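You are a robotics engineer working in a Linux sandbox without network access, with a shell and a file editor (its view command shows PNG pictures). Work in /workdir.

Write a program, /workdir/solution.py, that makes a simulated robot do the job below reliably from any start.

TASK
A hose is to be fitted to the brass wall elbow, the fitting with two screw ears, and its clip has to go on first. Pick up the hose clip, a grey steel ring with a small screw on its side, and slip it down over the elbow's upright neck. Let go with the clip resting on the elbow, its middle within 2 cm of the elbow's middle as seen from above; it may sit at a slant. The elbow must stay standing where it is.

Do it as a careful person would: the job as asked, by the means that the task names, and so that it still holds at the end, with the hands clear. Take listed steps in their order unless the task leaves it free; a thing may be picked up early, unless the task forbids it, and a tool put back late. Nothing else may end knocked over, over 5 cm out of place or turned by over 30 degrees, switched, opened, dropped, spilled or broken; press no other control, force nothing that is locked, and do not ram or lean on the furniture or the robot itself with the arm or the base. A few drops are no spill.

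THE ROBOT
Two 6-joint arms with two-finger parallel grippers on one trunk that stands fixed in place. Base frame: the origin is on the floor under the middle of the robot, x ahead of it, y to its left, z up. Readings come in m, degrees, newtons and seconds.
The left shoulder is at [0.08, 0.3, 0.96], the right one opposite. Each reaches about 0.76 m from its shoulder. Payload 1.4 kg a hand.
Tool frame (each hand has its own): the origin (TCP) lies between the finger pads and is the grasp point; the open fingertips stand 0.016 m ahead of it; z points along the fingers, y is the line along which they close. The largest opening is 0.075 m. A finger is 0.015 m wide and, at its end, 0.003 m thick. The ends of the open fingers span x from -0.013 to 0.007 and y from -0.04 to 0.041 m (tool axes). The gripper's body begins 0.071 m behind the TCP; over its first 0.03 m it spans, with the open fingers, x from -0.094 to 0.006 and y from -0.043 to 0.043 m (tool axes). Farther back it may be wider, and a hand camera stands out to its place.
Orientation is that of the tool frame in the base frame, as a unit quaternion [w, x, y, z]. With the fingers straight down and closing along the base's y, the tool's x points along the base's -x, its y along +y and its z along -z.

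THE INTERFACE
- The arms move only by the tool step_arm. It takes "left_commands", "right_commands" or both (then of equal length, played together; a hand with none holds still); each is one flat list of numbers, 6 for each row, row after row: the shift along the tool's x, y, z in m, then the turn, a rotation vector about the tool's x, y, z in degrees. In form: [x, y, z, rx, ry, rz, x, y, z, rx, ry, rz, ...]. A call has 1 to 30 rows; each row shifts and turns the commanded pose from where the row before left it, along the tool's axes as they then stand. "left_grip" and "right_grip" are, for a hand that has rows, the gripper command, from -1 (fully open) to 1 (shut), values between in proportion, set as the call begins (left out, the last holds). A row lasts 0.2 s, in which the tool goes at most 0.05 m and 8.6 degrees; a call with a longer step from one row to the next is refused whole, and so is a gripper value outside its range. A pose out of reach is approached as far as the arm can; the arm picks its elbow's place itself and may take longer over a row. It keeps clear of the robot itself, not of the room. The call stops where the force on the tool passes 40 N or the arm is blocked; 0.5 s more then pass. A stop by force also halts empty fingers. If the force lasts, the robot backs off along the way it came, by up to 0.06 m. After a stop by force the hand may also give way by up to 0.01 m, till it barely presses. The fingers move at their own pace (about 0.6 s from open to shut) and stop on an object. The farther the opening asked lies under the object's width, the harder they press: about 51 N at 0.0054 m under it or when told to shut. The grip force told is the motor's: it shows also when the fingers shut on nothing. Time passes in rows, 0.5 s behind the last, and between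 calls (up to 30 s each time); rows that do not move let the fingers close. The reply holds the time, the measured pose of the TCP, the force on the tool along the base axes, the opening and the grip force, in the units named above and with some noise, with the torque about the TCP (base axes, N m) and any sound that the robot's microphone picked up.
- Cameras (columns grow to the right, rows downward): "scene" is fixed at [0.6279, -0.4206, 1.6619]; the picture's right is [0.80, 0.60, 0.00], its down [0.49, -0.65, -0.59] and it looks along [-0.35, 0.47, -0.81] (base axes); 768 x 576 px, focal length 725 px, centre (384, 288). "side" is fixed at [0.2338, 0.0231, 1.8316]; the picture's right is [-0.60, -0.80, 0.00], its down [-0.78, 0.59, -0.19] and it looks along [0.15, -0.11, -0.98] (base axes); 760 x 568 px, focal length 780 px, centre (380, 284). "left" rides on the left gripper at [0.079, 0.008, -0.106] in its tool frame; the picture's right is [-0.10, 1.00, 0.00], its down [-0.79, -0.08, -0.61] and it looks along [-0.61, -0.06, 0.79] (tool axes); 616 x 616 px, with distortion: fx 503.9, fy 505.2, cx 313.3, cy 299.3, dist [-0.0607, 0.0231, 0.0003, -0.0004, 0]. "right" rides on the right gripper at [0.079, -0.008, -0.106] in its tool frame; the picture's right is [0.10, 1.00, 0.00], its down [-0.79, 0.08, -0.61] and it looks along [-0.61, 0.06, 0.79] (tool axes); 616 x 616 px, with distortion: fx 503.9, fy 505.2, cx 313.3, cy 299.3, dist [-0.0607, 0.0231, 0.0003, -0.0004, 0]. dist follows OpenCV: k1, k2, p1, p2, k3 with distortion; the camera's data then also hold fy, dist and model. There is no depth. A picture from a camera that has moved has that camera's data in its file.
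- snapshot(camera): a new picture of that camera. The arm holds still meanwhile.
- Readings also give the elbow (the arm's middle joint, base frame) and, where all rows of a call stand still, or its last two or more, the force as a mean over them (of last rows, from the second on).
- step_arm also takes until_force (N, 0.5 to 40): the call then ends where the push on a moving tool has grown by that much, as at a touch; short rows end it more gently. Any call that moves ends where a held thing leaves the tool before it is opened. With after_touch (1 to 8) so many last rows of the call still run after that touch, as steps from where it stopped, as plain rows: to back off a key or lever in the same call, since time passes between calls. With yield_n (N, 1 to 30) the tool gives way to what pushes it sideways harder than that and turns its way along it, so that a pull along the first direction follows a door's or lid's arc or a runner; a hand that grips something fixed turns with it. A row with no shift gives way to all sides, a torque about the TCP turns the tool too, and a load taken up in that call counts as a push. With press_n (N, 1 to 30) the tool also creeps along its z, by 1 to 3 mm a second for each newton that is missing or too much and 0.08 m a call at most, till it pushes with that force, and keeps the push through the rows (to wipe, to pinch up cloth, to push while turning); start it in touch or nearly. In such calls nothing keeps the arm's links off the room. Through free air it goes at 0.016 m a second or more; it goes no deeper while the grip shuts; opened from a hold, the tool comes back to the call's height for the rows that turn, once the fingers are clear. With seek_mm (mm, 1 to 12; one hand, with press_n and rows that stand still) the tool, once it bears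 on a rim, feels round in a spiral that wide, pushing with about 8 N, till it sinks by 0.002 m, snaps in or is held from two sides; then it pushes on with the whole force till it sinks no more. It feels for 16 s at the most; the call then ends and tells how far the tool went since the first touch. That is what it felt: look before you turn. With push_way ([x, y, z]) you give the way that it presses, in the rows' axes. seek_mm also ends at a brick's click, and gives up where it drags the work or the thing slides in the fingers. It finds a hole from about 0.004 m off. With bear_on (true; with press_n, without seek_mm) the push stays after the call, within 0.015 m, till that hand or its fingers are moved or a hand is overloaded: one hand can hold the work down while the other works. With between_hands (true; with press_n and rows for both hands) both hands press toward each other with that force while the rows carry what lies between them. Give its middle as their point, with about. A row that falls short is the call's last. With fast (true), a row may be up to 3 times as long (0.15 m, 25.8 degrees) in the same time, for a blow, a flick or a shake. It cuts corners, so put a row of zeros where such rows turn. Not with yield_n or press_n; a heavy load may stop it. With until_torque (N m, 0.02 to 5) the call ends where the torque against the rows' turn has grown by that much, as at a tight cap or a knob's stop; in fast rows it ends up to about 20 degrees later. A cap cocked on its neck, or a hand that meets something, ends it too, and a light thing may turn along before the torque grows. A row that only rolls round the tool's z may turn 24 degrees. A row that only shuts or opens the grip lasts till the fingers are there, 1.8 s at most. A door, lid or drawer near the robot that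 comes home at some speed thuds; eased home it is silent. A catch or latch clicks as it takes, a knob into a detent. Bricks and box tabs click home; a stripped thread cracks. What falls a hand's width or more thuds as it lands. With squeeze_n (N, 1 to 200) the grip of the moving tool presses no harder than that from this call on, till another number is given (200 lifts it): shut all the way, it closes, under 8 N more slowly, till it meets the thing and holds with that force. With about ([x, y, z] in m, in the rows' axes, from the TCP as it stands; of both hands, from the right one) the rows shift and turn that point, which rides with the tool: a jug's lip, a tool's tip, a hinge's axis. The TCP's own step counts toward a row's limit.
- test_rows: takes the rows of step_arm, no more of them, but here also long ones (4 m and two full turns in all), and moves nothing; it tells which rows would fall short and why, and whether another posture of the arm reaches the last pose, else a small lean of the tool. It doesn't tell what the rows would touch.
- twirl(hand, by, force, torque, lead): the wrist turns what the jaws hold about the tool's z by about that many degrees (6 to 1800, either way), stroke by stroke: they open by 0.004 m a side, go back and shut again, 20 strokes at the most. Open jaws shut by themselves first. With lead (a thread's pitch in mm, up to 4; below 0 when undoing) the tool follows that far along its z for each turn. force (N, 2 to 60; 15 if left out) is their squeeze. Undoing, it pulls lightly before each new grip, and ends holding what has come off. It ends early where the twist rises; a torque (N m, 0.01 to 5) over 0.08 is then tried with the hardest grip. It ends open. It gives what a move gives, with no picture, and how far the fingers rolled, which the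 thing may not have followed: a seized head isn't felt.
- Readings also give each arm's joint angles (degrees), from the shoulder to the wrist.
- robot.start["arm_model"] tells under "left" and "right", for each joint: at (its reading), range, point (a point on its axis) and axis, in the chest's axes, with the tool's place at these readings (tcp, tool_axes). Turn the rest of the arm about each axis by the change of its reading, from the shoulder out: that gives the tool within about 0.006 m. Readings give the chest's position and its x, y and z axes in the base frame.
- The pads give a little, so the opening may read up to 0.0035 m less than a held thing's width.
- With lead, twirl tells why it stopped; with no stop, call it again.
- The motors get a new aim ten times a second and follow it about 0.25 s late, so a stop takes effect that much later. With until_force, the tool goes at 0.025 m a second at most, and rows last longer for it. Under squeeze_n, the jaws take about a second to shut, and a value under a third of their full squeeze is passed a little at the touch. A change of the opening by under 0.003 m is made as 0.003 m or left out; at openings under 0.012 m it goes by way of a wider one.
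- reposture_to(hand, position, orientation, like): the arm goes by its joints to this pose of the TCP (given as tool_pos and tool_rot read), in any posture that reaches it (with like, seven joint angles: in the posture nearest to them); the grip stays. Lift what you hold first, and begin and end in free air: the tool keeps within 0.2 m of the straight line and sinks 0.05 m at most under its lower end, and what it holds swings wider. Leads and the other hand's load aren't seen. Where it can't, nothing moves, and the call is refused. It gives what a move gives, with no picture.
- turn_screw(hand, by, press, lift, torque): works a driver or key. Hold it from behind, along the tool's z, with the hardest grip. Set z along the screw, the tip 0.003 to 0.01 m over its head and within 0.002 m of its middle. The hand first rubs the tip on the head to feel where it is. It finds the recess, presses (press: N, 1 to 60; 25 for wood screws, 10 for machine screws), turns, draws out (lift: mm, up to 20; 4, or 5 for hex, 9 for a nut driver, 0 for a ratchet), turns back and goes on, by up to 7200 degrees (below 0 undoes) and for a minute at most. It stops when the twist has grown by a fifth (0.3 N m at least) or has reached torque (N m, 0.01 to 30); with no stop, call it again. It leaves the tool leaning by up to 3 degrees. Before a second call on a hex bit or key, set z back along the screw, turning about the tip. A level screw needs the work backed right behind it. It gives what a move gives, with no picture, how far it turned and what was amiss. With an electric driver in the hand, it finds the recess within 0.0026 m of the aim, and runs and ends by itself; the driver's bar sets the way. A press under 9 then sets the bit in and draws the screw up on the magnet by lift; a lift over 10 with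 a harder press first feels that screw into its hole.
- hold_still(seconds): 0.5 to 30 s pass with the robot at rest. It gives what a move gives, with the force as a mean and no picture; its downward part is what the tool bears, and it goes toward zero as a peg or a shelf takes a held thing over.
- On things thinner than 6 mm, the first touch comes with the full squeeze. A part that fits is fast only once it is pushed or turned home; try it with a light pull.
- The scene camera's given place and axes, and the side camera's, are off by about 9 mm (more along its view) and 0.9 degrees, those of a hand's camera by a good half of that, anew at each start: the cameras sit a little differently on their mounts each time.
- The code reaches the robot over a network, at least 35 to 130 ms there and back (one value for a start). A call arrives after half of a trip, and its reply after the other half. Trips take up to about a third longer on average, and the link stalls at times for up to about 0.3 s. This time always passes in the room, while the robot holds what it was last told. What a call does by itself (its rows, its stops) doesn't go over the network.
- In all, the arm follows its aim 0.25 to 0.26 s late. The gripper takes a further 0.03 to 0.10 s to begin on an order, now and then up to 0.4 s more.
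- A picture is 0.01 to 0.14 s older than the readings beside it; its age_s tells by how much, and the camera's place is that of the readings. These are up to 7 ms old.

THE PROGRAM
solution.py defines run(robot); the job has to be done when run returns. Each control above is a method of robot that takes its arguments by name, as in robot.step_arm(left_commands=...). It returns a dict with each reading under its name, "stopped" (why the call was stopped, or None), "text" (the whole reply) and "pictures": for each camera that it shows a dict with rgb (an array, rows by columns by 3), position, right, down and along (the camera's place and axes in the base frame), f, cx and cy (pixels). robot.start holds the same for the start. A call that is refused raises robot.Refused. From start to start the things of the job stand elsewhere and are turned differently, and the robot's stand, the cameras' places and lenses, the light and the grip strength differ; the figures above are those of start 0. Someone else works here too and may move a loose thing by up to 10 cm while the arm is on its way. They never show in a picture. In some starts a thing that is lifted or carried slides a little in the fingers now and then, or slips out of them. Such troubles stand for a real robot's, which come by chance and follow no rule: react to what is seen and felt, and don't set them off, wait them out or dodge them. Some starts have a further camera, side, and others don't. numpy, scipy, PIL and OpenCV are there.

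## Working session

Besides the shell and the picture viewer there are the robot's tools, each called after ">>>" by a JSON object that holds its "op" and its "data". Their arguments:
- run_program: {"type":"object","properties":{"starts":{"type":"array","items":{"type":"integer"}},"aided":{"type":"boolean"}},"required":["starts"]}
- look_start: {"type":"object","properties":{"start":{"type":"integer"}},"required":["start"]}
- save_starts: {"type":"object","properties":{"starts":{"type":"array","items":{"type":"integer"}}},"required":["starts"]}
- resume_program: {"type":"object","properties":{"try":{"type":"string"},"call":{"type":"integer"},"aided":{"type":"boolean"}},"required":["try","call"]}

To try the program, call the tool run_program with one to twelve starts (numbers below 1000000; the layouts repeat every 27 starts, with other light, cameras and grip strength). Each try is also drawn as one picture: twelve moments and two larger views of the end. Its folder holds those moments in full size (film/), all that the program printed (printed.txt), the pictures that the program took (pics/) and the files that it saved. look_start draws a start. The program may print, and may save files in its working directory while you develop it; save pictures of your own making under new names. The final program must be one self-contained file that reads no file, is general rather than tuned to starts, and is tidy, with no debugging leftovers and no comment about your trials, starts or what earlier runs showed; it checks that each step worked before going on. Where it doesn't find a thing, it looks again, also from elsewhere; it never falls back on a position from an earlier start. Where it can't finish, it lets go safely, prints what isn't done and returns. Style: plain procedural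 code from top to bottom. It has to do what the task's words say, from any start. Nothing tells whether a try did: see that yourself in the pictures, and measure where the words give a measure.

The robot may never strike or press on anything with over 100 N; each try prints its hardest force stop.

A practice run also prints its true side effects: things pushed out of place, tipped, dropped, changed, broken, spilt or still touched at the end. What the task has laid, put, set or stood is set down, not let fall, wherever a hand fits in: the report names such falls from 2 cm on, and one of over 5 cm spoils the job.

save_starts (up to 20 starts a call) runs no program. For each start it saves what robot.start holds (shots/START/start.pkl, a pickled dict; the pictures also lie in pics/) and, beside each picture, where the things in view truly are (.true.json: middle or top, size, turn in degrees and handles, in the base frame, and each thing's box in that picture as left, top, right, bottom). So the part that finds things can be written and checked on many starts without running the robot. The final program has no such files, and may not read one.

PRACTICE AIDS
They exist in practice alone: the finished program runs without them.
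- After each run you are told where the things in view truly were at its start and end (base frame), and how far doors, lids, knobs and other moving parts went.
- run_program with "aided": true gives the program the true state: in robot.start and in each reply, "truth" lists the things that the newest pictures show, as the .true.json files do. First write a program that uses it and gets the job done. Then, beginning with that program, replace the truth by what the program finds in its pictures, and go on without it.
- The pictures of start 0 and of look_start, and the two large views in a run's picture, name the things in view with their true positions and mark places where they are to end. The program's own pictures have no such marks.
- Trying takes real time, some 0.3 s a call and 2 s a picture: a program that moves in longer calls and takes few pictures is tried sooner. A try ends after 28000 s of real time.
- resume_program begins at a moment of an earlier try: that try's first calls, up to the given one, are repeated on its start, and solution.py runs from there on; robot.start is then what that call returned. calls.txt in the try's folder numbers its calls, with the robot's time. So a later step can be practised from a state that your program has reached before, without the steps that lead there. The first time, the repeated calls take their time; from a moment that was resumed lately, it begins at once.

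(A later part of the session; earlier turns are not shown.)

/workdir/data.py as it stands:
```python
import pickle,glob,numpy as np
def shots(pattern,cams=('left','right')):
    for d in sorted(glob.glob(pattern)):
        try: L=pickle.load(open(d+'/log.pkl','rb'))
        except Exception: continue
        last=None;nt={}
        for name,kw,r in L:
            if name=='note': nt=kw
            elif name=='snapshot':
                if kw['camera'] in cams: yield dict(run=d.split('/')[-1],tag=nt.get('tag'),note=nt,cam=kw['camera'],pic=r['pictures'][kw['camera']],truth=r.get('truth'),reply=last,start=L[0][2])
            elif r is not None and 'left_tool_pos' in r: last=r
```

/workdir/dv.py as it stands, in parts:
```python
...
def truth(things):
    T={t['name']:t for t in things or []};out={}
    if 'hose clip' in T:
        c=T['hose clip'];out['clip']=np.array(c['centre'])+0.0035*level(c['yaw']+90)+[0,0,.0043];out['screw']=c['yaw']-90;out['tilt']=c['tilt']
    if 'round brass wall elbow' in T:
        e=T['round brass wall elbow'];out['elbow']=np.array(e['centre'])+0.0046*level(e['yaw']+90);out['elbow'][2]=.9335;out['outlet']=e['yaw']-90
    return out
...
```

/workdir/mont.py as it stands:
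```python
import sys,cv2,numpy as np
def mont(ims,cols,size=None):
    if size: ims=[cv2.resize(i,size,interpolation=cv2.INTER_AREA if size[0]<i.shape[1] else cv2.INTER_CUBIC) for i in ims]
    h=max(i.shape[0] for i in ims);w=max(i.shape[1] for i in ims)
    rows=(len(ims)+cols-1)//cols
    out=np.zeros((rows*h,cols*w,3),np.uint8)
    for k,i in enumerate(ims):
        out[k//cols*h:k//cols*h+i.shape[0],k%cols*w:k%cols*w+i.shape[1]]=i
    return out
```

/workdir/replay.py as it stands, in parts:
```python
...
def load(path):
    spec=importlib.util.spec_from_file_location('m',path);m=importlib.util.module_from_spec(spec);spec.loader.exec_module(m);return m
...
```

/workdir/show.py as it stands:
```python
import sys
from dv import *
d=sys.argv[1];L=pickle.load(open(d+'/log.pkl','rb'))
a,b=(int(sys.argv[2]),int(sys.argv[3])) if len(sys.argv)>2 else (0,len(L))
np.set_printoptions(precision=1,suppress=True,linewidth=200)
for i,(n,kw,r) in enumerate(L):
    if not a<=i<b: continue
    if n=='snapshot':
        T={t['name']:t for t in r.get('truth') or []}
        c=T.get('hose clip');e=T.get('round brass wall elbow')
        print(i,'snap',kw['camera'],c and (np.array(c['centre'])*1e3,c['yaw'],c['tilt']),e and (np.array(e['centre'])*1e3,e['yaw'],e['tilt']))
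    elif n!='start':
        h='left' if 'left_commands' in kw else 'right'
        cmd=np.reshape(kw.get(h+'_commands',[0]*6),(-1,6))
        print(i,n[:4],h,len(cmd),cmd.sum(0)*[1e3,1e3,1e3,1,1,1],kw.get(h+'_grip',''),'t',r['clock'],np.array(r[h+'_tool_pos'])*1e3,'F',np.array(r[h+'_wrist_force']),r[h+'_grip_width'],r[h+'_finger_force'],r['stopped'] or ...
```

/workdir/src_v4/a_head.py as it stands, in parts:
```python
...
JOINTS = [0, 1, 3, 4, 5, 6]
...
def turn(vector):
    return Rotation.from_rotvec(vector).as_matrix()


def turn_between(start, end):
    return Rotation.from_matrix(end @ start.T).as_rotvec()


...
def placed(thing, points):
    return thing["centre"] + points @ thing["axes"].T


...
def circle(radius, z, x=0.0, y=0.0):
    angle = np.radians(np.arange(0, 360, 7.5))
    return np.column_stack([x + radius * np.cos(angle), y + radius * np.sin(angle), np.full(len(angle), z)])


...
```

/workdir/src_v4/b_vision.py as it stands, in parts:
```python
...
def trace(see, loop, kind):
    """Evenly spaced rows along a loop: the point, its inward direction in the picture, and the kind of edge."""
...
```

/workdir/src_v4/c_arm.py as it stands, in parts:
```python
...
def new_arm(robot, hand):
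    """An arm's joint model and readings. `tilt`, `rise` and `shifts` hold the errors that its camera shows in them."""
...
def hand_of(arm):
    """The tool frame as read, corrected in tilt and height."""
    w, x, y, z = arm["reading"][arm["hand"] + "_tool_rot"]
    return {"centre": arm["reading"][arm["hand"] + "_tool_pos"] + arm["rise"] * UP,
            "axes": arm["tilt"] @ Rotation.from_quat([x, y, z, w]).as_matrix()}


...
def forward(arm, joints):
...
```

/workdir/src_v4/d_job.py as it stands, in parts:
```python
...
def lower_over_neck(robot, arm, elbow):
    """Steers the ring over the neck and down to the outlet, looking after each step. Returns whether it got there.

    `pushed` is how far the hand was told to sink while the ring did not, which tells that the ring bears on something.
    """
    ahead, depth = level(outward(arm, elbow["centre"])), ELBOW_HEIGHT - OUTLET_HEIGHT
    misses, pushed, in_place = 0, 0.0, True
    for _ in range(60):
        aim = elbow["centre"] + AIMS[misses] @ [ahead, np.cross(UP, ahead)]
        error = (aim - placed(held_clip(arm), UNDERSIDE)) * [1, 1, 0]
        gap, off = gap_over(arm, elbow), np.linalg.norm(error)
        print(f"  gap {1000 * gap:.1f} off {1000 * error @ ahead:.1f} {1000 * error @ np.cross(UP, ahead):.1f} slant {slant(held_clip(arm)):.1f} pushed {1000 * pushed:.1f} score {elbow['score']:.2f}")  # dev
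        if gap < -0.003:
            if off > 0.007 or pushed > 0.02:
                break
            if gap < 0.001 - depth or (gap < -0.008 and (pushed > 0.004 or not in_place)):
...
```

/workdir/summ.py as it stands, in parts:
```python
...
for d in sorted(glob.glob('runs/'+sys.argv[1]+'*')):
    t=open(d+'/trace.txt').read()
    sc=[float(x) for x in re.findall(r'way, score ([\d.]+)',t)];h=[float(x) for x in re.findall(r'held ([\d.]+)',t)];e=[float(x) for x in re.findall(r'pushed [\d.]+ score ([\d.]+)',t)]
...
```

```bash
cd /workdir && cat > t70.py <<'E'
# commanded joints against measured ones
import sys
from dv import *
np.set_printoptions(precision=1,suppress=True,linewidth=220)
class R: pass
def ik(arm,centre,axes0,joints):
    for _ in range(30):
        tcp,axes,J=forward(arm,joints)
        e=np.r_[centre-tcp,turn_between(axes,axes0)]
        if np.linalg.norm(e)<1e-7:break
        joints=joints+np.degrees(np.linalg.solve(J.T@J+1e-8*np.eye(6),J.T@e))
    return joints
def series(d):
    L=pickle.load(open(d+'/log.pkl','rb'));r=R();r.start=L[0][2]
    arms={h:new_arm(r,h) for h in('left','right')}
    cmd={h:hand_of(arms[h]) for h in arms};q={h:arms[h]['rest'] for h in arms};out=[]
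    for i,(n,kw,r) in enumerate(L):
        if n!='step_arm':continue
        h='left' if 'left_commands' in kw else 'right';c=cmd[h];q0=q[h]
        for row in np.reshape(kw[h+'_commands'],(-1,6)):
            c=dict(centre=placed(c,row[:3]),axes=c['axes']@turn(np.radians(row[3:])))
            q[h]=ik(arms[h],c['centre'],c['axes'],q[h])
        cmd[h]=c;m=np.array(r[h+'_joint angles'])[JOINTS]
        out.append((i,h,q[h]-q0,m-q[h],m,r[h+'_tool_pos']-c['centre'],r['clock']))
    return out
if __name__=='__main__':
    m0=0
    for i,h,dq,e,m,dp,t in series(sys.argv[1]):
        if int(sys.argv[2])<=i<int(sys.argv[3]): print(i,h,'dcmd',np.round(dq,2).tolist(),'\tdmeas',m-m0,'\terr',e,dp*1e3)
        m0=m
E
python t70.py runs/023_start223 20 72
```

```text
20 right dcmd [0.01, 1.04, -6.92, 5.89, 0.0, 0.01] 	dmeas [ 0.   0.1 -6.5  5.4  0.   0. ] 	err [ 0.1 -1.2  1.  -0.6 -0.1  0.1] [-1.1  0.5  5. ]
21 right dcmd [-3.94, -14.42, 21.43, -4.22, -22.74, -58.04] 	dmeas [ -3.9 -12.6  20.4  -4.  -22.4 -57.8] 	err [ 0.1  0.6  0.  -0.4  0.2  0.3] [ 1.8  1.2 -5. ]
23 right dcmd [1.27, 5.68, -4.21, -0.55, -0.73, 0.15] 	dmeas [ 0.8  4.4 -4.2  0.1 -1.  -0.3] 	err [-0.4 -0.6  0.   0.3 -0.  -0.1] [-0.  -3.   4.2]
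25 right dcmd [1.47, 2.18, 1.97, -4.51, 0.45, 1.44] 	dmeas [ 1.5  1.9  1.9 -4.4  0.   1.1] 	err [-0.3 -0.9 -0.1  0.4 -0.5 -0.5] [ 0.  -1.8  7.8]
27 right dcmd [0.0, 0.0, 0.0, 0.0, 0.0, 0.0] 	dmeas [ 0.   0.7 -0.5  0.2  0.   0. ] 	err [-0.3 -0.2 -0.6  0.6 -0.5 -0.5] [ 0.8 -1.3  4.3]
28 right dcmd [0.13, -0.27, 1.48, -1.25, 0.04, 0.13] 	dmeas [ 0.1  0.   1.3 -0.9  0.   0. ] 	err [-0.4  0.1 -0.7  0.9 -0.5 -0.6] [ 0.3 -2.1  2.7]
30 right dcmd [0.13, 0.43, 1.76, -2.22, 0.04, 0.13] 	dmeas [ 0.2  0.1  1.7 -2.3  0.1  0.2] 	err [-0.3 -0.3 -0.8  0.8 -0.5 -0.5] [ 0.3 -1.2  5.3]
32 right dcmd [-0.04, -0.39, 2.36, -1.97, -0.01, -0.04] 	dmeas [ 0.   0.   2.1 -1.7 -0.1 -0.1] 	err [-0.3  0.1 -1.1  1.1 -0.5 -0.6] [ 0.4 -1.   3.7]
34 right dcmd [-0.07, -0.14, 0.96, -0.8, -0.02, -0.07] 	dmeas [-0.1  0.1  0.8 -0.7  0.   0. ] 	err [-0.3  0.3 -1.2  1.2 -0.5 -0.5] [ 0.6 -0.8  3. ]
36 right dcmd [-0.08, -0.04, 0.75, -0.69, -0.02, -0.08] 	dmeas [ 0.1 -0.1  0.9 -1.   0.   0. ] 	err [-0.1  0.3 -1.1  0.9 -0.5 -0.4] [0.8 0.3 2.2]
38 right dcmd [0.0, 0.0, 0.0, 0.0, 0.0, 0.0] 	dmeas [ 0.  -0.1  0.5 -0.7  0.3  0.2] 	err [-0.1  0.2 -0.6  0.2 -0.2 -0.2] [ 1.7 -0.   1.6]
41 right dcmd [0.0, 3.4, -20.15, 16.75, 0.0, 0.0] 	dmeas [ -0.2   2.6 -19.   16.4   0.   -0.1] 	err [-0.3 -0.6  0.6 -0.2 -0.2 -0.3] [ 0.1 -2.6  2.7]
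43 right dcmd [10.03, 5.05, -8.49, -0.48, 11.28, 32.01] 	dmeas [10.2  5.4 -9.4  0.1 11.2 31.9] 	err [-0.1 -0.3 -0.3  0.4 -0.3 -0.4] [-0.5 -1.2  3.5]
45 right dcmd [-0.17, -1.56, -0.11, 1.68, -0.06, -0.15] 	dmeas [-0.2 -0.1 -0.7  1.8  0.  -0.1] 	err [-0.2  1.2 -0.9  0.5 -0.2 -0.4] [ 1.3 -0.7 -6. ]
47 right dcmd [0.06, 1.8, -8.75, 6.94, 0.02, 0.06] 	dmeas [ 0.   1.  -9.   6.3  0.   0. ] 	err [-0.2  0.4 -1.2 -0.1 -0.2 -0.5] [3.3 0.9 2.4]
49 right dcmd [0.1, -1.14, 11.05, -9.91, 0.04, 0.09] 	dmeas [ 0.1  0.7 10.9 -9.   0.   0.1] 	err [-0.2  2.2 -1.3  0.8 -0.3 -0.4] [  1.7  -1.1 -13.7]
51 right dcmd [0.18, 3.03, -4.81, 1.77, 0.07, 0.17] 	dmeas [ 0.1 -0.2 -2.4  0.3  0.   0.3] 	err [-0.3 -1.   1.1 -0.7 -0.3 -0.3] [ 1.  -1.6  3.6]
53 right dcmd [0.19, -1.83, 5.75, -3.93, 0.07, 0.17] 	dmeas [ 0.2  0.   4.9 -2.9  0.   0.2] 	err [-0.3  0.8  0.2  0.4 -0.4 -0.3] [-0.7 -2.9 -8.4]
55 right dcmd [0.05, 2.23, -4.62, 2.39, 0.02, 0.05] 	dmeas [ 0.1  0.1 -4.1  1.4  0.   0. ] 	err [-0.2 -1.3  0.8 -0.6 -0.4 -0.3] [ 1.  -0.9  7.5]
57 right dcmd [-0.06, -3.42, 8.1, -4.68, -0.02, -0.05] 	dmeas [ 0.  -1.3  7.1 -3.7  0.   0. ] 	err [-0.2  0.8 -0.2  0.3 -0.4 -0.3] [-0.1 -0.9 -6. ]
59 right dcmd [-0.08, -2.21, 5.15, -2.93, -0.03, -0.08] 	dmeas [-0.1 -2.2  4.2 -3.1  0.  -0.1] 	err [-0.2  0.8 -1.2  0.2 -0.4 -0.3] [ 2.7  1.2 -1.5]
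61 right dcmd [-0.09, -1.96, 4.6, -2.64, -0.03, -0.08] 	dmeas [ 0.1 -2.2  4.9 -3.3  0.1  0.1] 	err [-0.   0.6 -0.9 -0.5 -0.2 -0.1] [ 3.8  3.4 -0.2]
63 right dcmd [0.0, 0.35, -1.77, 1.42, 0.0, 0.0] 	dmeas [-0.1 -0.1 -0.2  0.9 -0.1  0. ] 	err [-0.1  0.1  0.7 -1.  -0.4 -0.1] [ 2.1  0.9 -3.8]
64 right dcmd [0.0, 0.0, 0.0, 0.0, 0.0, 0.0] 	dmeas [-0.1  0.   0.2 -0.1  0.  -0.1] 	err [-0.2  0.1  0.9 -1.1 -0.4 -0.2] [ 1.6  0.4 -4.5]
65 right dcmd [0.01, 1.0, -9.69, 8.68, 0.0, 0.01] 	dmeas [ 0.1 -0.3 -9.6  9.   0.   0. ] 	err [-0.1 -1.2  1.  -0.8 -0.4 -0.2] [-0.  -0.5  5.8]
66 right dcmd [0.0, 0.0, 0.0, 0.0, 0.0, 0.0] 	dmeas [ 0.   0.4 -0.5  0.4  0.1  0. ] 	err [-0.1 -0.8  0.5 -0.4 -0.3 -0.2] [ 0.4 -0.8  3.8]
67 right dcmd [-0.28, -11.71, 20.47, -11.26, -0.74, -0.25] 	dmeas [ -0.2 -10.5  19.8 -10.6  -0.2   0. ] 	err [-0.   0.5 -0.2  0.3  0.3  0. ] [ 0.6 -1.  -2.7]
69 right dcmd [-0.07, -5.55, -2.13, 7.68, -0.03, -0.06] 	dmeas [ 0.  -5.7 -0.7  6.7  0.  -0.1] 	err [ 0.   0.3  1.2 -0.7  0.3 -0. ] [ 0.9 -0.7 -7.8]
71 right dcmd [-50.16, -43.27, 51.23, 2.05, -2.93, -3.18] 	dmeas [-50.3 -42.9  49.2   2.9  -3.   -3.2] 	err [-0.1  0.7 -0.8  0.1  0.2 -0. ] [ 2.4 -2.   1.1]
```

```bash
cd /workdir && cat > t71.py <<'E'
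# dataset of moves: joint command rows, measured before/after, jacobian
from t70 import *
out=[]
for d in sorted(glob.glob('runs/01[2356]_*')+glob.glob('runs/02[03]_*')):
    try: L=pickle.load(open(d+'/log.pkl','rb'))
    except Exception: continue
    r=R();r.start=L[0][2]
    arms={h:new_arm(r,h) for h in('left','right')}
    cmd={h:hand_of(arms[h]) for h in arms};q={h:ik(arms[h],cmd[h]['centre'],cmd[h]['axes'],arms[h]['rest']) for h in arms}
    meas=dict(q);prev=r.start;tr=None
    for i,(n,kw,r) in enumerate(L):
        if n=='snapshot' or n=='start':continue
        if n!='step_arm':
            for h in arms:
                p=hand_of(dict(arms[h],reading=r));meas[h]=ik(arms[h],p['centre'],p['axes'],meas[h])
            prev=r;continue
        h='left' if 'left_commands' in kw else 'right';c=cmd[h];path=[q[h]]
        for row in np.reshape(kw[h+'_commands'],(-1,6)):
            c=dict(centre=placed(c,row[:3]),axes=c['axes']@turn(np.radians(row[3:])))
            path.append(ik(arms[h],c['centre'],c['axes'],path[-1]))
        p=hand_of(dict(arms[h],reading=r));m=ik(arms[h],p['centre'],p['axes'],meas[h])
        bad=bool(r['stopped']) or 'reach' in r['text'] or np.abs(m-path[-1]).max()>4
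        out.append(dict(d=d[5:],i=i,h=h,path=np.array(path),m0=meas[h],m1=m,J=forward(arms[h],m)[2],bad=bad,dt=r['clock']-prev['clock'],
                        F=np.r_[r[h+'_wrist_force'],r[h+'_torque']],w=r[h+'_grip_width'],z=p['centre'][2],grip=h+'_grip' in kw))
        cmd[h]=c;q[h]=path[-1];meas[h]=m;prev=r
        if bad: cmd[h]=p;q[h]=m
    del L
pickle.dump(out,open('moves.pkl','wb'));print(len(out),sum(o['bad'] for o in out))
E
OMP_NUM_THREADS=1 python t71.py
cat > t72.py <<'E'
import pickle,numpy as np
np.set_printoptions(precision=2,suppress=True,linewidth=220)
M=pickle.load(open('moves.pkl','rb'))
bad={m['d'] for m in M if m['bad']};print(len(bad),'runs with reset')
M=[m for m in M if m['d'] not in bad and not m['grip']]
for j in range(6):
    for s in(1,-1):
        e=[(m['m1']-m['path'][-1])[j] for m in M if s*(m['m1']-m['m0'])[j]>.5 and s*(m['path'][-1]-m['path'][-2])[j]>0 and np.abs(m['path'][-1]-m['path'][0]).max()<8]
        print(j,s,len(e),np.percentile(e,[5,25,50,75,95]) if e else '')
E
python t72.py
```

```text
2467 106
40 runs with reset
0 1 23 [-0.37 -0.25 -0.15 -0.07 -0.01]
0 -1 22 [0.01 0.08 0.17 0.22 0.3 ]
1 1 89 [-1.22 -0.89 -0.72 -0.55 -0.26]
1 -1 59 [-0.13  0.51  0.71  0.87  1.07]
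2 1 202 [-1.15 -0.68 -0.39 -0.08  0.24]
2 -1 84 [-0.41  0.29  0.56  0.81  1.18]
3 1 77 [-0.8  -0.57 -0.3  -0.05  0.3 ]
3 -1 255 [-0.14  0.2   0.44  0.67  1.03]
4 1 12 [-0.48 -0.35 -0.25 -0.14 -0.01]
4 -1 15 [0.   0.18 0.2  0.33 0.47]
5 1 21 [-0.69 -0.38 -0.34 -0.23 -0.02]
5 -1 18 [0.09 0.17 0.27 0.41 0.54]
```

```bash
cd /workdir && cat > t73.py <<'E'
import pickle,numpy as np,glob,collections
np.set_printoptions(precision=2,suppress=True,linewidth=220)
M=pickle.load(open('moves.pkl','rb'))
seen=set()
for m in M:
    if m['bad'] and m['d'] not in seen:
        seen.add(m['d']);print(m['d'],m['i'],m['m1']-m['path'][-1],m['m1'][2].round()) if len(seen)<14 else 0
L=pickle.load(open('runs/023_start223/log.pkl','rb'));print(L[57][2]['text']);print(L[0][2]['arm_model']['right']['range'])
E
python t73.py
```

```text
012_start10 54 [ 1619.68  1448.49   153.71 -5713.27   539.92  1079.74] 264.0
012_start12 48 [    0.66  5040.31 -3960.42 -6840.2   -359.41 -4679.26] -3850.0
012_start13 69 [   591.51 -28651.56  -4695.09   1147.77  -2612.29 -52871.37] -4586.0
012_start6 31 [ 0.43  3.56 -0.69 -2.52  0.4   0.17] 40.0
012_start7 62 [ -720.09  5853.25 -2712.3  -6381.28   720.25  4680.27] -2602.0
012_start8 12 [ -8819.82   1698.2    6849.64  30181.71   5579.95 -26280.42] 6962.0
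013_start15 210 [-359.93 -345.34  380.87  144.28 -187.13 -179.91] 491.0
013_start16 184 [ -791.07 -4941.77 14759.53  2221.51    83.17 19554.42] 14869.0
013_start18 64 [ -1080.16    812.9  -10630.99 -24021.7     720.05  33478.68] -10522.0
013_start21 10 [-180.01  728.72  152.37 -669.85  180.24    0.06] 264.0
013_start23 33 [-12.84 -12.74  21.78 -10.14  -0.32  -1.19] 57.0
013_start24 65 [ -3243.41 -11718.77  21396.8   -9427.5   -2288.94  -2165.28] 21507.0
013_start26 13 [  -0.26 -269.31  533.85 -264.91    0.37   -0.2 ] 641.0
clock: 99.9
left_tool_pos: [0.2742, 0.3464, 1.0137]
left_tool_rot: [0.134, -0.104, 0.985, 0.015]
left_wrist_force: [0.8, -0.7, 0.0]
left_torque: [-0.03, 0.06, 0.04]
left_grip_width: 0.0751
left_finger_force: 0.1
left_joint angles: [-12.1, -15.7, 0.0, 109.7, 70.4, 90.1, -0.1]
left_elbow: [0.0102, 0.289, 1.214]
right_tool_pos: [0.4769, -0.0041, 0.954]
right_tool_rot: [0.168, -0.29, 0.939, 0.08]
right_wrist_force: [7.5, 3.9, 2.4]
right_torque: [-0.04, 0.04, 0.02]
right_grip_width: 0.0401
right_finger_force: 22.0
right_joint angles: [34.3, 49.5, 0.0, 40.0, 69.3, 86.9, 0.6]
right_elbow: [0.242, -0.1749, 1.1309]
right joints allow a turn about the tool's z of: [120.0, -120.0]
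chest position: [-0.0001, 0.0, 0.96]
chest axes: [[1.0, 0.0, 0.0], [0.0, 1.0, 0.0], [0.0, 0.0, 1.0]]
[[-148.0, 173.0], [-88.0, 118.0], [0.0, 0.0], [2.0, 175.0], [-88.0, 88.0], [2.0, 178.0], [-118.0, 118.0]]
```

```bash
cd /workdir && python - <<'E'
s=open('t70.py').read()
s=s.replace("joints=joints+np.degrees(np.linalg.solve(J.T@J+1e-8*np.eye(6),J.T@e))","st=np.degrees(np.linalg.solve(J.T@J+1e-6*np.eye(6),J.T@e));joints=joints+st*min(1,5/np.abs(st).max())").replace("range(30)","range(60)")
open('t70.py','w').write(s)
E
OMP_NUM_THREADS=1 python t71.py
cat > t72.py <<'E'
import pickle,numpy as np
np.set_printoptions(precision=2,suppress=True,linewidth=220)
A=pickle.load(open('moves.pkl','rb'));M=[];bad=set()
for m in A:
    if m['bad']: bad.add(m['d'])
    if m['d'] not in bad: M.append(m)
print(len(bad),len(M))
S=[m for m in M if not m['grip'] and np.abs(m['path'][-1]-m['path'][0]).max()<12]
def pred(m,b):
    q=m['m0'].copy()
    for c in m['path'][1:]: q=np.clip(q,c-b,c+b)
    return q
def ev(f,S):
    e=np.array([m['J'][:3]@np.radians(m['m1']-f(m))*1e3 for m in S])
    h=np.linalg.norm(e[:,:2],axis=1);return 'hor',np.percentile(h,[50,90,98]),'z',np.percentile(abs(e[:,2]),[50,90,98])
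if __name__=='__main__':
  print(len(S),'naive',*ev(lambda m:m['m0']+m['path'][-1]-m['path'][0],S))
  print('nolag',*ev(lambda m:m['path'][-1],S))
  for b in([.2,.7,.5,.45,.2,.3],[.2,.8,.7,.6,.25,.35],[.3,1,.9,.8,.4,.45]):
    print(b,*ev(lambda m:pred(m,np.array(b)),S))
  for j in range(6):
    for s in(1,-1):
        e=[(m['m1']-m['path'][-1])[j] for m in S if s*(m['m1']-m['m0'])[j]>.5 and s*(m['path'][-1]-m['path'][-2])[j]>0]
        print(j,s,len(e),np.percentile(e,[5,25,50,75,95]) if e else '')
  import matplotlib;matplotlib.use('Agg');import matplotlib.pyplot as P
  f,ax=P.subplots(2,3,figsize=(15,9))
  for j,a in enumerate(ax.flat):
    x=[(m['path'][-1]-m['m0'])[j] for m in S];y=[(m['m1']-m['m0'])[j] for m in S]
    a.scatter(x,np.array(x)-y,c=[np.abs(m['path'][-1]-m['path'][0]).max() for m in S],s=5,cmap='jet');a.grid();a.set_title(f'joint {j}: lag against cmd-meas0');a.set_ylim(-2,2)
  P.tight_layout();P.savefig('v/a.png',dpi=80)
E
python t72.py
```

```text
2467 9
8 2214
1272 naive hor [1.08 2.75 4.41] z [ 2.    8.63 15.37]
nolag hor [1.71 3.5  4.95] z [ 4.6   8.6  11.79]
[0.2, 0.7, 0.5, 0.45, 0.2, 0.3] hor [1.04 2.14 3.16] z [1.43 4.53 7.41]
[0.2, 0.8, 0.7, 0.6, 0.25, 0.35] hor [1.13 2.37 3.59] z [1.71 4.7  7.44]
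[0.3, 1, 0.9, 0.8, 0.4, 0.45] hor [1.22 2.9  4.52] z [2.06 5.21 7.53]
0 1 56 [-0.35 -0.27 -0.2  -0.11 -0.  ]
0 -1 91 [0.03 0.13 0.21 0.27 0.38]
1 1 306 [-1.22 -0.86 -0.63 -0.44 -0.13]
1 -1 206 [0.05 0.6  0.88 1.12 1.5 ]
2 1 549 [-1.29 -0.77 -0.46 -0.12  0.5 ]
2 -1 367 [-0.67  0.13  0.48  0.86  1.41]
3 1 332 [-1.04 -0.58 -0.32 -0.07  0.37]
3 -1 696 [-0.23  0.23  0.48  0.71  1.09]
4 1 47 [-0.51 -0.35 -0.24 -0.17 -0.03]
4 -1 71 [-0.04  0.17  0.26  0.45  0.65]
5 1 56 [-0.51 -0.38 -0.27 -0.15 -0.  ]
5 -1 88 [0.01 0.15 0.25 0.38 0.5 ]Traceback (most recent call last):
  File "/workdir/t72.py", line 25, in <module>
    import matplotlib;matplotlib.use('Agg');import matplotlib.pyplot as P
    ^^^^^^^^^^^^^^^^^
ModuleNotFoundError: No module named 'matplotlib'
```

```bash
cd /workdir && cat plot.py | head -40; cat > t74.py <<'E'
from t72 import *
import cv2
def panel(x,y,c,xr,yr,title,W=500,H=400):
    im=np.full((H,W,3),255,np.uint8);P=lambda a,b:(int((a-xr[0])/(xr[1]-xr[0])*W),int(H-(b-yr[0])/(yr[1]-yr[0])*H))
    for g in range(int(xr[0]),int(xr[1])+1): cv2.line(im,P(g,yr[0]),P(g,yr[1]),(220,220,220) if g else (0,0,0))
    for g in np.arange(yr[0],yr[1]+.1,.5): cv2.line(im,P(xr[0],g),P(xr[1],g),(220,220,220) if g else (0,0,0))
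    col=cv2.applyColorMap(np.uint8(np.clip(c,0,1)*255)[None],cv2.COLORMAP_JET)[0]
    for a,b,k in zip(x,y,col): cv2.circle(im,P(a,b),2,tuple(map(int,k)),-1)
    cv2.putText(im,title,(5,15),0,.5,(0,0,0));return im
ims=[]
for j in(1,2,3):
    x=np.array([(m['path'][-1]-m['m0'])[j] for m in S]);y=np.array([(m['m1']-m['m0'])[j] for m in S])
    v=np.array([abs(m['path'][-1]-m['path'][-2])[j] for m in S])
    ims.append(panel(x,x-y,v/3,(-8,8),(-2,2),f'joint {j} lag vs cmd-meas0, colour speed'))
for j in(1,2,3):
    x=np.array([(m['path'][-1]-m['m0'])[j] for m in S]);y=np.array([(m['m1']-m['m0'])[j] for m in S])
    v=np.array([np.abs(m['path'][-1]-m['path'][-2])[1:4].max() for m in S])
    ims.append(panel(x,y,v/3,(-3,3),(-3,3),f'joint {j} moved vs cmd-meas0, colour top speed'))
cv2.imwrite('v/a.png',np.vstack([np.hstack(ims[:3]),np.hstack(ims[3:])]))
E
python t74.py
```

```text
import numpy as np,cv2
def plot(series,w=900,h=260,title='',ylim=None):
    im=np.full((h,w,3),255,np.uint8)
    ally=np.concatenate([np.asarray(s[1],float) for s in series]);allx=np.concatenate([np.asarray(s[0],float) for s in series])
    y0,y1=ylim or (ally.min(),ally.max());x0,x1=allx.min(),allx.max()
    X=lambda x:int(45+(x-x0)/(x1-x0+1e-9)*(w-55));Y=lambda y:int(h-15-(y-y0)/(y1-y0+1e-9)*(h-30))
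    for y in np.linspace(y0,y1,5):
        cv2.line(im,(45,Y(y)),(w,Y(y)),(220,220,220));cv2.putText(im,'%.2f'%y,(0,Y(y)+4),0,.4,(0,0,0))
    cols=[(255,0,0),(0,0,255),(0,150,0),(200,0,200),(0,150,200),(100,100,100)]
    for k,s in enumerate(series):
        P=[(X(x),Y(y)) for x,y in zip(s[0],s[1])]
        if len(s)<3: cv2.polylines(im,[np.array(P)],False,cols[k%6])
        for p in P: cv2.circle(im,p,2,cols[k%6],-1)
    cv2.putText(im,title,(50,12),0,.45,(0,0,0))
    return im
8 2214
```

View /workdir/v/a.png

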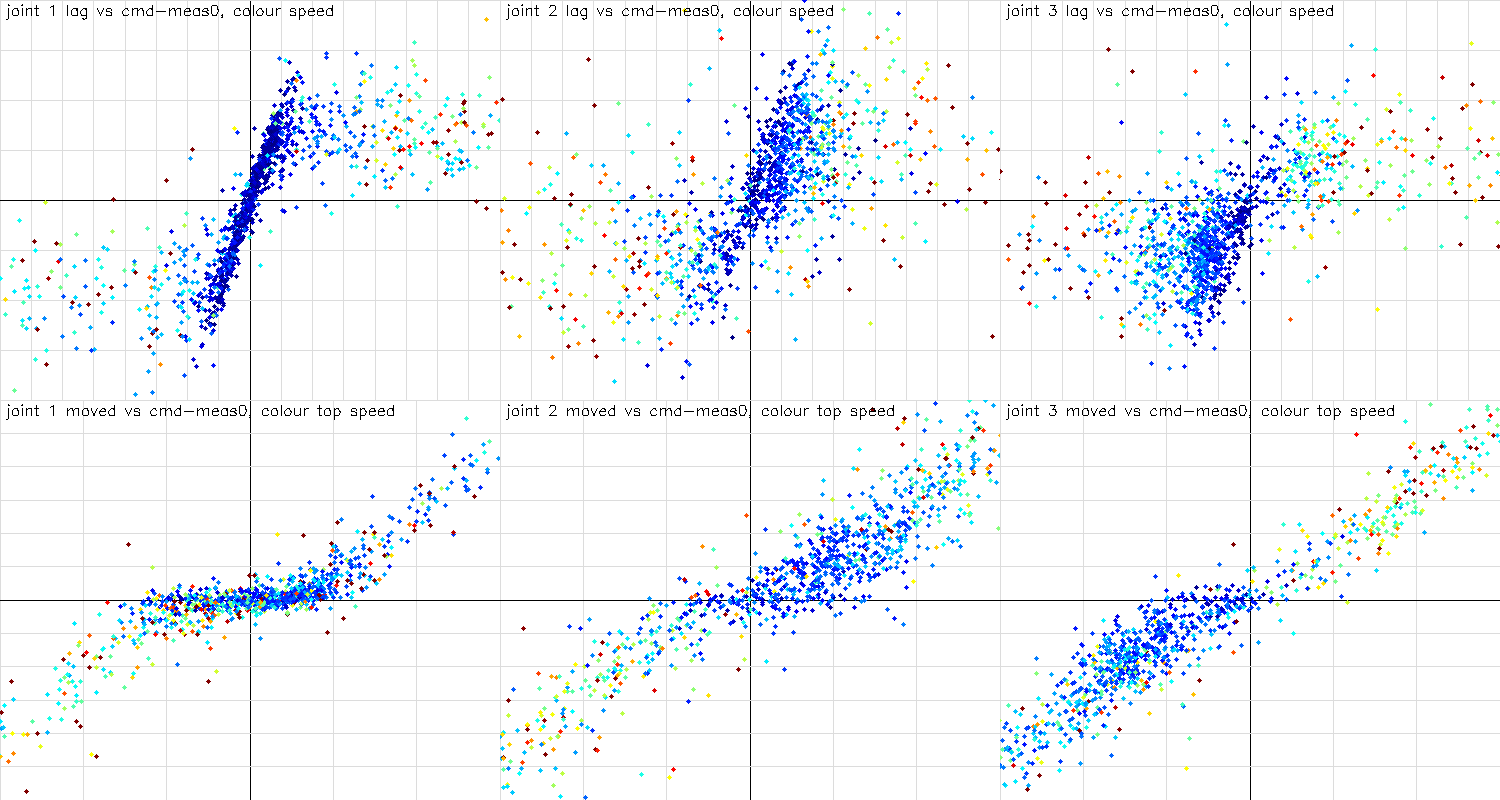

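```bash
cd /workdir && cat > t75.py <<'E'
import pickle,numpy as np
from scipy.optimize import minimize
np.set_printoptions(precision=2,suppress=True,linewidth=220)
A=pickle.load(open('moves.pkl','rb'));M=[];bad=set()
for m in A:
    if m['bad']: bad.add(m['d'])
    if m['d'] not in bad: M.append(m)
def errs(b,c,mode=0):
    lag={};E=[];N=[];D=[]
    for m in M:
        k=(m['d'],m['h']);l=lag.get(k,np.zeros(6));dc=m['path'][-1]-m['path'][0];dm=m['m1']-m['m0']
        x=l+dc;p=x-np.clip(x,-b,b)
        if not m['grip'] and np.abs(dc).max()<10 and m['z']>.925:
            E.append(m['J'][:3]@np.radians(dm-p)*1e3);N.append(m['J'][:3]@np.radians(dm-dc)*1e3);D.append(np.linalg.norm(m['J'][:3]@np.radians(dc))*1e3)
        l=np.clip(x-dm,-c*b,c*b)
        if mode: l=np.where(abs(dm)>.5,b*np.sign(dm),l)
        lag[k]=l
    return np.array(E),np.array(N),np.array(D)
def rep(e): return 'hor',np.percentile(np.linalg.norm(e[:,:2],axis=1),[50,90,98]),'z',np.percentile(abs(e[:,2]),[50,90,98])
E,N,D=errs(np.zeros(6),1);print(len(N),'naive',*rep(N))
for b in([0,.75,0,0,0,0],[.2,.75,.5,.45,.25,.3],[.2,.8,.7,.6,.25,.35],[.2,.6,.4,.4,.2,.25]):
  for c,mode in((1,0),(1.5,0),(1,1)):
    E,N,D=errs(np.array(b),c,mode);print(b,c,mode,*rep(E),'small',*rep(E[D<7]))
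print('naive small',*rep(N[D<7]))
E
python t75.py
```

```text
1126 naive hor [1.06 2.79 4.43] z [ 2.    8.51 15.23]
[0, 0.75, 0, 0, 0, 0] 1 0 hor [1.06 2.79 4.3 ] z [1.77 5.89 8.86] small hor [0.87 1.96 2.82] z [1.35 4.6  8.08]
[0, 0.75, 0, 0, 0, 0] 1.5 0 hor [1.06 2.79 4.29] z [2.09 6.14 8.92] small hor [0.87 1.96 2.86] z [1.53 4.89 7.67]
[0, 0.75, 0, 0, 0, 0] 1 1 hor [1.06 2.79 4.28] z [1.65 5.53 9.29] small hor [0.86 1.96 2.86] z [1.3  4.42 7.67]
[0.2, 0.75, 0.5, 0.45, 0.25, 0.3] 1 0 hor [1.   2.4  3.76] z [1.41 4.67 7.81] small hor [0.84 1.88 3.31] z [1.27 3.84 6.42]
[0.2, 0.75, 0.5, 0.45, 0.25, 0.3] 1.5 0 hor [1.04 2.41 3.73] z [1.54 4.6  7.45] small hor [0.93 2.05 3.55] z [1.22 4.13 6.34]
[0.2, 0.75, 0.5, 0.45, 0.25, 0.3] 1 1 hor [0.91 2.27 3.98] z [1.1  4.28 8.7 ] small hor [0.72 1.64 2.74] z [0.93 3.06 5.3 ]
[0.2, 0.8, 0.7, 0.6, 0.25, 0.35] 1 0 hor [1.04 2.59 4.29] z [1.6  4.8  8.11] small hor [0.86 1.98 3.39] z [1.43 3.87 5.88]
[0.2, 0.8, 0.7, 0.6, 0.25, 0.35] 1.5 0 hor [1.12 2.61 4.05] z [1.73 4.77 7.88] small hor [0.92 2.07 3.19] z [1.44 4.45 6.56]
[0.2, 0.8, 0.7, 0.6, 0.25, 0.35] 1 1 hor [0.98 2.67 4.88] z [ 1.3   4.58 10.3 ] small hor [0.73 1.71 2.89] z [0.94 3.17 6.1 ]
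[0.2, 0.6, 0.4, 0.4, 0.2, 0.25] 1 0 hor [1.03 2.42 3.51] z [1.45 4.98 9.46] small hor [0.86 2.1  3.21] z [1.25 3.98 6.75]
[0.2, 0.6, 0.4, 0.4, 0.2, 0.25] 1.5 0 hor [1.05 2.37 3.81] z [1.49 4.65 8.32] small hor [0.94 2.06 3.63] z [1.2  3.84 6.04]
[0.2, 0.6, 0.4, 0.4, 0.2, 0.25] 1 1 hor [0.91 2.23 3.72] z [1.15 4.79 9.54] small hor [0.71 1.73 2.62] z [0.95 3.33 5.87]
naive small hor [0.88 1.95 2.76] z [1.76 4.69 7.9 ]
```

```bash
cd /workdir && cat > t76.py <<'E'
# state at each lowering's end
import sys,re
from dv import *
for d in sorted(sum([glob.glob('runs/'+p) for p in sys.argv[1:]],[])):
    try: t=open(d+'/trace.txt').read();L=pickle.load(open(d+'/log.pkl','rb'))
    except Exception: continue
    held=dict((int(a),b) for a,b in re.findall(r'\[(\d+)\]   held (.*)',t));G=re.findall(r'\[(\d+)\]   gap (\S+) off (\S+) (\S+) slant (\S+) pushed (\S+)',t)
    s=[]
    for i,g,a,b,sl,p in G:
        i=int(i);T=truth(L[i][2].get('truth'));s.append((i,float(g),float(a),float(b),float(sl),float(p),T.get('tilt'),held.get(i)))
    if not s: continue
    near=[x for x in s if x[1]<2]
    print(d[5:],len(s),' '.join(f"{x[1]:.0f}({np.hypot(x[2],x[3]):.1f},t{x[6]}{',p%.0f'%x[5] if x[5] else ''})" for x in near[-6:]),'|',s[-1][7].replace('  ',' '),'|',s[0][7].replace('  ',' '))
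E
python t76.py '01[568]_*' '02[03]_*'
```

```text
Traceback (most recent call last):
  File "/workdir/t76.py", line 13, in <module>
    print(d[5:],len(s),' '.join(f"{x[1]:.0f}({np.hypot(x[2],x[3]):.1f},t{x[6]}{',p%.0f'%x[5] if x[5] else ''})" for x in near[-6:]),'|',s[-1][7].replace('  ',' '),'|',s[0][7].replace('  ',' '))
                                                                                                                                        ^^^^^^^^^^^^^^^^
AttributeError: 'NoneType' object has no attribute 'replace'
```

```bash
cd /workdir && sed -i 's/held.get(i)))/held.get(i) or ""))/' t76.py && python t76.py '01[568]_*' '02[03]_*' | cut -c1-220
```

```text
015_start0 9 -3(1.6,t4) -5(0.7,t5) -9(0.7,t5) -13(1.1,t5) |  | 
015_start1 13 1(2.0,t3,p3) -1(0.2,t3) -3(0.3,t3,p2) -7(0.5,t3) -10(1.2,t3) -13(2.2,t3) |  | 
015_start15 8 -4(2.2,t4) -4(1.0,t4,p5) -11(1.1,t4) -13(1.0,t4,p1) |  | 
015_start16 39 -2(8.9,t15) 1(20.9,t16) -15(9.7,t17) -8(2.1,t2) -7(1.1,t3,p6) -15(2.4,t9) |  | 
015_start2 12 -3(1.6,t3) -6(0.8,t3) -11(0.7,t3) -10(1.3,t3,p3) -11(1.4,t4,p6) |  | 
015_start23 5 -9(1.2,t2) -12(0.8,t2) |  | 
015_start3 9 -1(1.0,t2) -2(1.2,t2,p3) -11(1.1,t1) -11(0.5,t2,p2) -13(1.4,t2) |  | 
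015_start5 10 -1(2.1,t2) -2(1.6,t3) -6(2.4,t3) -6(1.8,t3,p5) -10(0.8,t2) -14(1.6,t4) |  | 
016_start40 10 -3(2.8,t1) 1(1.6,t2) -1(0.6,t2) -7(1.0,t2) -10(0.9,t2) -14(3.9,t2) | 0.38 [-1.4 -0.3 1.8] 2 | 0.39 [-0. -0. -0.2] 0
016_start41 14 -2(0.5,t1) -4(0.7,t1) -10(0.9,t1) -11(0.9,t1,p2) -12(1.9,t2,p4) | 0.54 [ 0.2 -0.  0.9] 1 | 0.68 [ 0.4 -0.  0.7] 2
016_start42 6 -8(1.8,t2) -12(1.4,t2) | 0.31 [-0.4 -0.6 0.6] 1 | 0.33 [-0.2 -0.2 -0. ] 1
016_start43 11 -3(1.7,t2) -3(0.8,t1,p6) -7(0.5,t1) -12(1.1,t1) | 0.53 [0. 0. 0.] 0 | 0.59 [ 0.1 0. -0.1] 0
016_start44 11 -3(1.5,t2) -5(1.1,t2) -10(1.2,t2) -12(1.0,t2,p2) | 0.51 [ 0. -0. -0.1] 0 | 0.5 [-0.1 -0.  0. ] 0
016_start45 7 -1(0.7,t2) -12(0.4,t2) -12(0.4,t1,p2) | 0.45 [ 1.5 -0. -0.3] 1 | 0.46 [ 1.2 -0.1 0. ] 1
018_start57 33 -1(0.6,t0) -8(3.7,t1) -7(3.1,t1,p6) -7(0.6,t1,p11) -7(0.3,t0,p16) -13(0.3,t0) | 0.34 [-0.6 -0.  0.8] 1 | 0.49 [-0.1 0.  0.2] 0
018_start59 39 2(1.2,t2) 2(1.2,t2) -5(2.7,t2) -4(0.2,t1,p5) -10(0.6,t2) -14(1.6,t1) | 0.4 [-0.2 0.  0.3] 1 | 0.54 [-0.1 0.  0.1] 1
018_start74 14 -0(0.1,t3,p8) -0(0.5,t3,p12) 2(0.5,t3) -4(0.3,t3) -9(0.3,t2) -12(0.2,t3) | 0.51 [ 0.9 -0.  1.2] 2 | 0.56 [ 0.9 -0.1 1.1] 2
018_start76 27 0(0.5,t5,p11) 0(0.2,t8) -4(0.2,t8) -11(0.1,t8) -11(1.3,t8,p2) -12(2.1,t7,p4) | 0.54 [0.2 0. 1. ] 7 | 0.65 [-0.1 0.  0.2] 0
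018_start79 13 0(0.7,t178) -3(1.1,t178) -10(1.9,t178) -13(1.5,t178) | 0.53 [0.1 0. 0.6] 1 | 0.61 [0.2 0. 0.5] 1
020_start200 10 0(0.9,t2) -2(0.8,t2) -4(0.7,t2,p2) -9(0.9,t3) -13(2.5,t3) | 0.38 [ 0.7 -0.4 -1.4] 2 | 0.46 [ 0.6 -0.5 -0.9] 1
020_start201 8 1(0.9,t4) -2(1.7,t4) -4(1.2,t4,p2) -6(1.1,t4) -13(1.3,t4) | 0.34 [-0.2 0.1 0.3] 1 | 0.36 [-0.2 0.1 0.2] 1
020_start202 9 -0(3.1,t2) -2(2.0,t2) -2(0.6,t2,p4) -7(0.4,t2) -13(1.8,t2) | 0.34 [-0.1 0. -0. ] 2 | 0.42 [ 0.  0.1 -0.1] 1
020_start203 12 0(0.5,t1) -3(1.0,t1) -4(0.6,t1,p2) -8(0.7,t2) -12(1.4,t2) | 0.57 [-0. -0. 0.] 0 | 0.62 [ 0. -0. 0.] 0
020_start204 7 -2(1.9,t2) -2(1.0,t2,p4) -3(0.8,t3,p7) -12(0.6,t3) | 0.28 [ 0. -0. -0.4] 1 | 0.37 [-0.1 -0. -0.2] 0
020_start205 18 0(1.2,t1) 1(0.8,t1) -1(0.8,t1) -7(1.3,t1) -9(1.0,t1,p3) -12(2.3,t1) | 0.53 [-0.2 -0.1 0.6] 1 | 0.58 [-0.1 -0.  0.2] 1
020_start207 25 2(1.3,t2) 0(0.3,t2) -3(0.3,t2) -10(1.4,t2) -10(1.0,t2,p3) -11(1.2,t2,p6) | 0.53 [-0.  0.  0.1] 1 | 0.54 [-0.  0.1 -0. ] 0
020_start208 9 -0(0.8,t2) -2(0.4,t2,p2) -10(1.3,t2) -11(0.4,t2,p3) -11(0.5,t2,p5) | 0.47 [-0.2 0.  0.2] 1 | 0.46 [-0.1 0.  0.1] 0
020_start209 12 -3(1.3,t2) -8(1.4,t2) -9(1.3,t2,p4) -11(1.2,t3) -12(1.3,t3,p2) -12(1.3,t3,p4) | 0.46 [-0.4 0.1 0.5] 1 | 0.41 [-0.3 0.1 0.3] 0
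020_start210 11 1(1.4,t1) -5(2.2,t1) -4(1.5,t2,p6) -11(1.7,t2) -12(1.9,t2,p2) | 0.42 [-0.3 -0.  0.4] 1 | 0.53 [-0.1 -0.  0.1] 0
020_start63 13 -2(1.0,t3) -9(1.9,t4) -6(1.1,t3,p7) -10(0.8,t3) -10(0.9,t3,p3) -11(1.2,t3,p6) | 0.51 [-0.2 0. -0.1] 2 | 0.49 [ 0. 0. -0.] 1
020_start71 12 -0(1.1,t3) -0(0.7,t3) -2(1.7,t2,p2) -3(0.7,t3,p5) -8(1.1,t3) -12(0.6,t3) | 0.47 [ 0.2 -0.1 -0.4] 1 | 0.53 [ 0.1 -0.1 -0.2] 0
023_start220 9 2(0.3,t3) -4(0.8,t3) -9(0.5,t3) -13(1.0,t3) | 0.45 [-0.1 0.  0.2] 2 | 0.58 [-0.  0.1 0.1] 1
023_start221 7 -1(0.1,t2) -6(1.5,t2) -7(0.9,t2,p4) -12(1.2,t2) | 0.49 [0.9 0. 1.5] 2 | 0.5 [ 1.1 -0.  1.2] 1
023_start222 13 -5(1.9,t3) -7(0.4,t3,p4) -12(0.6,t3) | 0.39 [-0. 0. 0.] 0 | 0.38 [-0. -0. -0.1] 0
023_start223 7 0(3.2,t2) -6(4.1,t12) -6(4.3,t13,p5) -9(4.9,t25) | None None None | 0.41 [-0.2 -0.4 1. ] 5
023_start224 10 -2(0.7,t1) -4(0.7,t1) -4(1.5,t1,p5) -12(2.2,t3) | 0.44 [-0. -0.  0.9] 5 | 0.38 [ 0.  0. -0.2] 0
023_start226 14 -2(0.9,t1) -3(0.9,t1,p3) -11(0.4,t1) -12(0.7,t1,p1) | 0.36 [-0.3 0.1 0.3] 1 | 0.4 [-0.3 0.2 0.1] 1
023_start227 12 -0(2.9,t2) 0(2.6,t2) -1(0.9,t2) -7(1.6,t2) -10(0.9,t2) -13(1.8,t3) | 0.33 [ 0.1 0. -0.1] 2 | 0.41 [ 0.1 0.1 -0.2] 0
023_start228 6 -4(1.7,t175) -7(0.6,t175) -13(1.1,t175) | 0.48 [ 0.1 -0. -0.2] 0 | 0.47 [ 0. -0. -0.2] 0
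023_start229 5 -5(2.2,t3) -6(0.9,t3,p4) -13(0.8,t3) | 0.36 [ 1.2 -0.1 1.3] 2 | 0.45 [ 1.3 -0.  1.2] 2
```

```bash
cd /workdir; cat t38.py; cat mkneck.py; cat t40.py; cat hook_drop.py; cat replay.py; for s in 54 56 60 65; do python show.py runs/017_start$s | grep snap | grep -v "None" | sed -n '1p;$p'; done
```

```text
from replay import *
d=sys.argv[1]
L,rec=replay(d,['clip_on_neck','with_screw'])
ims=[]
for i,h,a,r in rec:
    if h=='clip_on_neck':
        c=[r2 for k,h2,a2,r2 in rec if k==i and h2=='with_screw'];c.sort(key=lambda x:-x['score'])
        T=truth(L[i][2]['truth'])
        print(i,r and round(r['score'],2),[(round(x['score'],2),round(slant(x)),round(1e3*apart(placed(x,UNDERSIDE/2),a[1]['centre']),1)) for x in c],T.get('tilt'))
        pic=list(L[i][2]['pictures'].values())[0]
        ims.append(crop(pic,a[0],[(elbow_edges,a[1])]+[(clip_edges,x) for x in c[:1]],r=100,k=2.6,txt=str(i)))
cv2.imwrite('v/a.png',mont(ims,3))
from dv import *
import sys
from multiprocessing import Pool
def job(d):
    L=pickle.load(open(d+'/log.pkl','rb'));last=None;neg=0;out=[]
    for i,(n,kw,r) in enumerate(L):
        if n!='snapshot': last=r;continue
        if kw['camera'] not in('left','right') or last[kw['camera']+'_grip_width']<.07: continue
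        T=truth(r['truth'])
        if 'elbow' not in T: continue
        on='clip' in T and apart(T['clip'],T['elbow'])<.02
        pic=r['pictures'][kw['camera']];v=view_of(pic);v['doubt']=(.02,.015,.1,.3)
        if np.linalg.norm(v['eye']-T['elbow'])>.27 or np.abs(project(v,T['elbow'])-308).max()>200: continue
        if not on and neg>=2: continue
        e=spot_elbow(v)
        if not e: print(d,i,on,'no elbow');continue
        neg+=not on
        R=turn(levelling(e['axes'][:,2]));v['eye']=at_height(e['centre'],ELBOW_HEIGHT)+R@(v['eye']-e['centre']);v['axes']=v['axes']@R.T;e=dict(e,centre=at_height(e['centre'],ELBOW_HEIGHT),axes=R@e['axes'])
        out.append(dict(d=d,i=i,on=on,pic=pic,eye=v['eye'],axes=v['axes'],elbow=e,T=T))
    return out
if __name__=='__main__':
    import os
    old=pickle.load(open('neck.pkl','rb')) if os.path.exists('neck.pkl') else []
    ds=[d for p in sys.argv[1:] for d in sorted(glob.glob(p)) if d not in {f['d'] for f in old}]
    N=old+sum(Pool(2).imap(job,ds),[]);pickle.dump(N,open('neck.pkl','wb'));print(len(N),sum(f['on'] for f in N))
from fr import *
import sol
from multiprocessing import Pool
N=pickle.load(open('neck.pkl','rb'))
def job(k):
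    f=N[k];old=sol.best_of;sol.best_of=lambda x,l:old(x,0);c=clip_on_neck(vw(f),f['elbow']);sol.best_of=old
    return f"{f['d'][5:]}:{f['i']}",f['on'],round(float(c['score']),2) if c else 0
if __name__=='__main__':
    R=Pool(2).map(job,range(len(N)))
    print('pos',sorted((s,n) for n,on,s in R if on)[:8]);print('neg',sorted(((s,n) for n,on,s in R if not on),reverse=True)[:8])

_lower = lower_over_neck
_done = []
def lower_over_neck(robot, arm, elbow):
    if not _done:
        _done.append(1)
        rng = np.random.default_rng(int(robot.start["pictures"]["scene"]["rgb"].sum()))
        off = rng.uniform(0.006, 0.028) * level(rng.uniform(0, 360))
        for _ in range(2):
            move(robot, arm, carry_pose(arm, elbow["centre"] + off, 0.052), placed(arm["held"], UNDERSIDE), pace=0.01)
        print("FORCED DROP", np.round(1000 * off))
        set_opening(robot, arm, 0.06); set_opening(robot, arm, 0)
        return False
    return _lower(robot, arm, elbow)
import sys,io,contextlib,importlib.util
from dv import *
class Stop(Exception): pass
def load(path):
    spec=importlib.util.spec_from_file_location('m',path);m=importlib.util.module_from_spec(spec);spec.loader.exec_module(m);return m
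def replay(d,hooks=(),path=None,upto=None):
    """replays a log through the program that made it; returns records of (call index, func name, args, result)"""
    import os
    m=load(path or (d+'/solution.py' if os.path.exists(d+'/solution.py') else 'solution.py'))
    L=pickle.load(open(d+'/log.pkl','rb'));pos=[0];rec=[]
    class R:
        start=L[0][2]
        class Refused(Exception): pass
        def __getattr__(s,name):
            def call(**kw):
                pos[0]+=1
                if pos[0]>=len(L) or L[pos[0]][0]!=name or (upto and pos[0]>upto): raise Stop()
                return L[pos[0]][2]
            return call
    for h in hooks:
        def w(*a,_h=h,_f=getattr(m,h),**k):
            r=_f(*a,**k);rec.append((pos[0],_h,a,r));return r
        setattr(m,h,w)
    try:
        with contextlib.redirect_stdout(io.StringIO()): m._run(R())
    except Stop: pass
    return L,rec
5 snap side (array([ 489., -164.,  906.]), -37.0, 0) (array([446.,  45., 917.]), 90.0, 0)
79 snap left (array([416.,  44., 919.]), -60.0, 91) (array([446.,  45., 917.]), 90.0, 0)
5 snap side (array([538.,  34., 906.]), 168.0, 0) (array([556., 170., 917.]), 163.0, 0)
79 snap left (array([609., 198., 919.]), -161.0, 91) (array([556., 170., 917.]), 163.0, 0)
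5 snap side (array([ 623., -291.,  906.]), 97.0, 0) (array([505., -58., 917.]), -136.0, 0)
71 snap left (array([500., -53., 934.]), 134.0, 29) (array([505., -58., 917.]), -136.0, 0)
5 snap side (array([579., -73., 906.]), -3.0, 0) (array([500., 121., 917.]), -158.0, 0)
48 snap left (array([495., 103., 924.]), -26.0, 59) (array([500., 121., 917.]), -158.0, 0)
```

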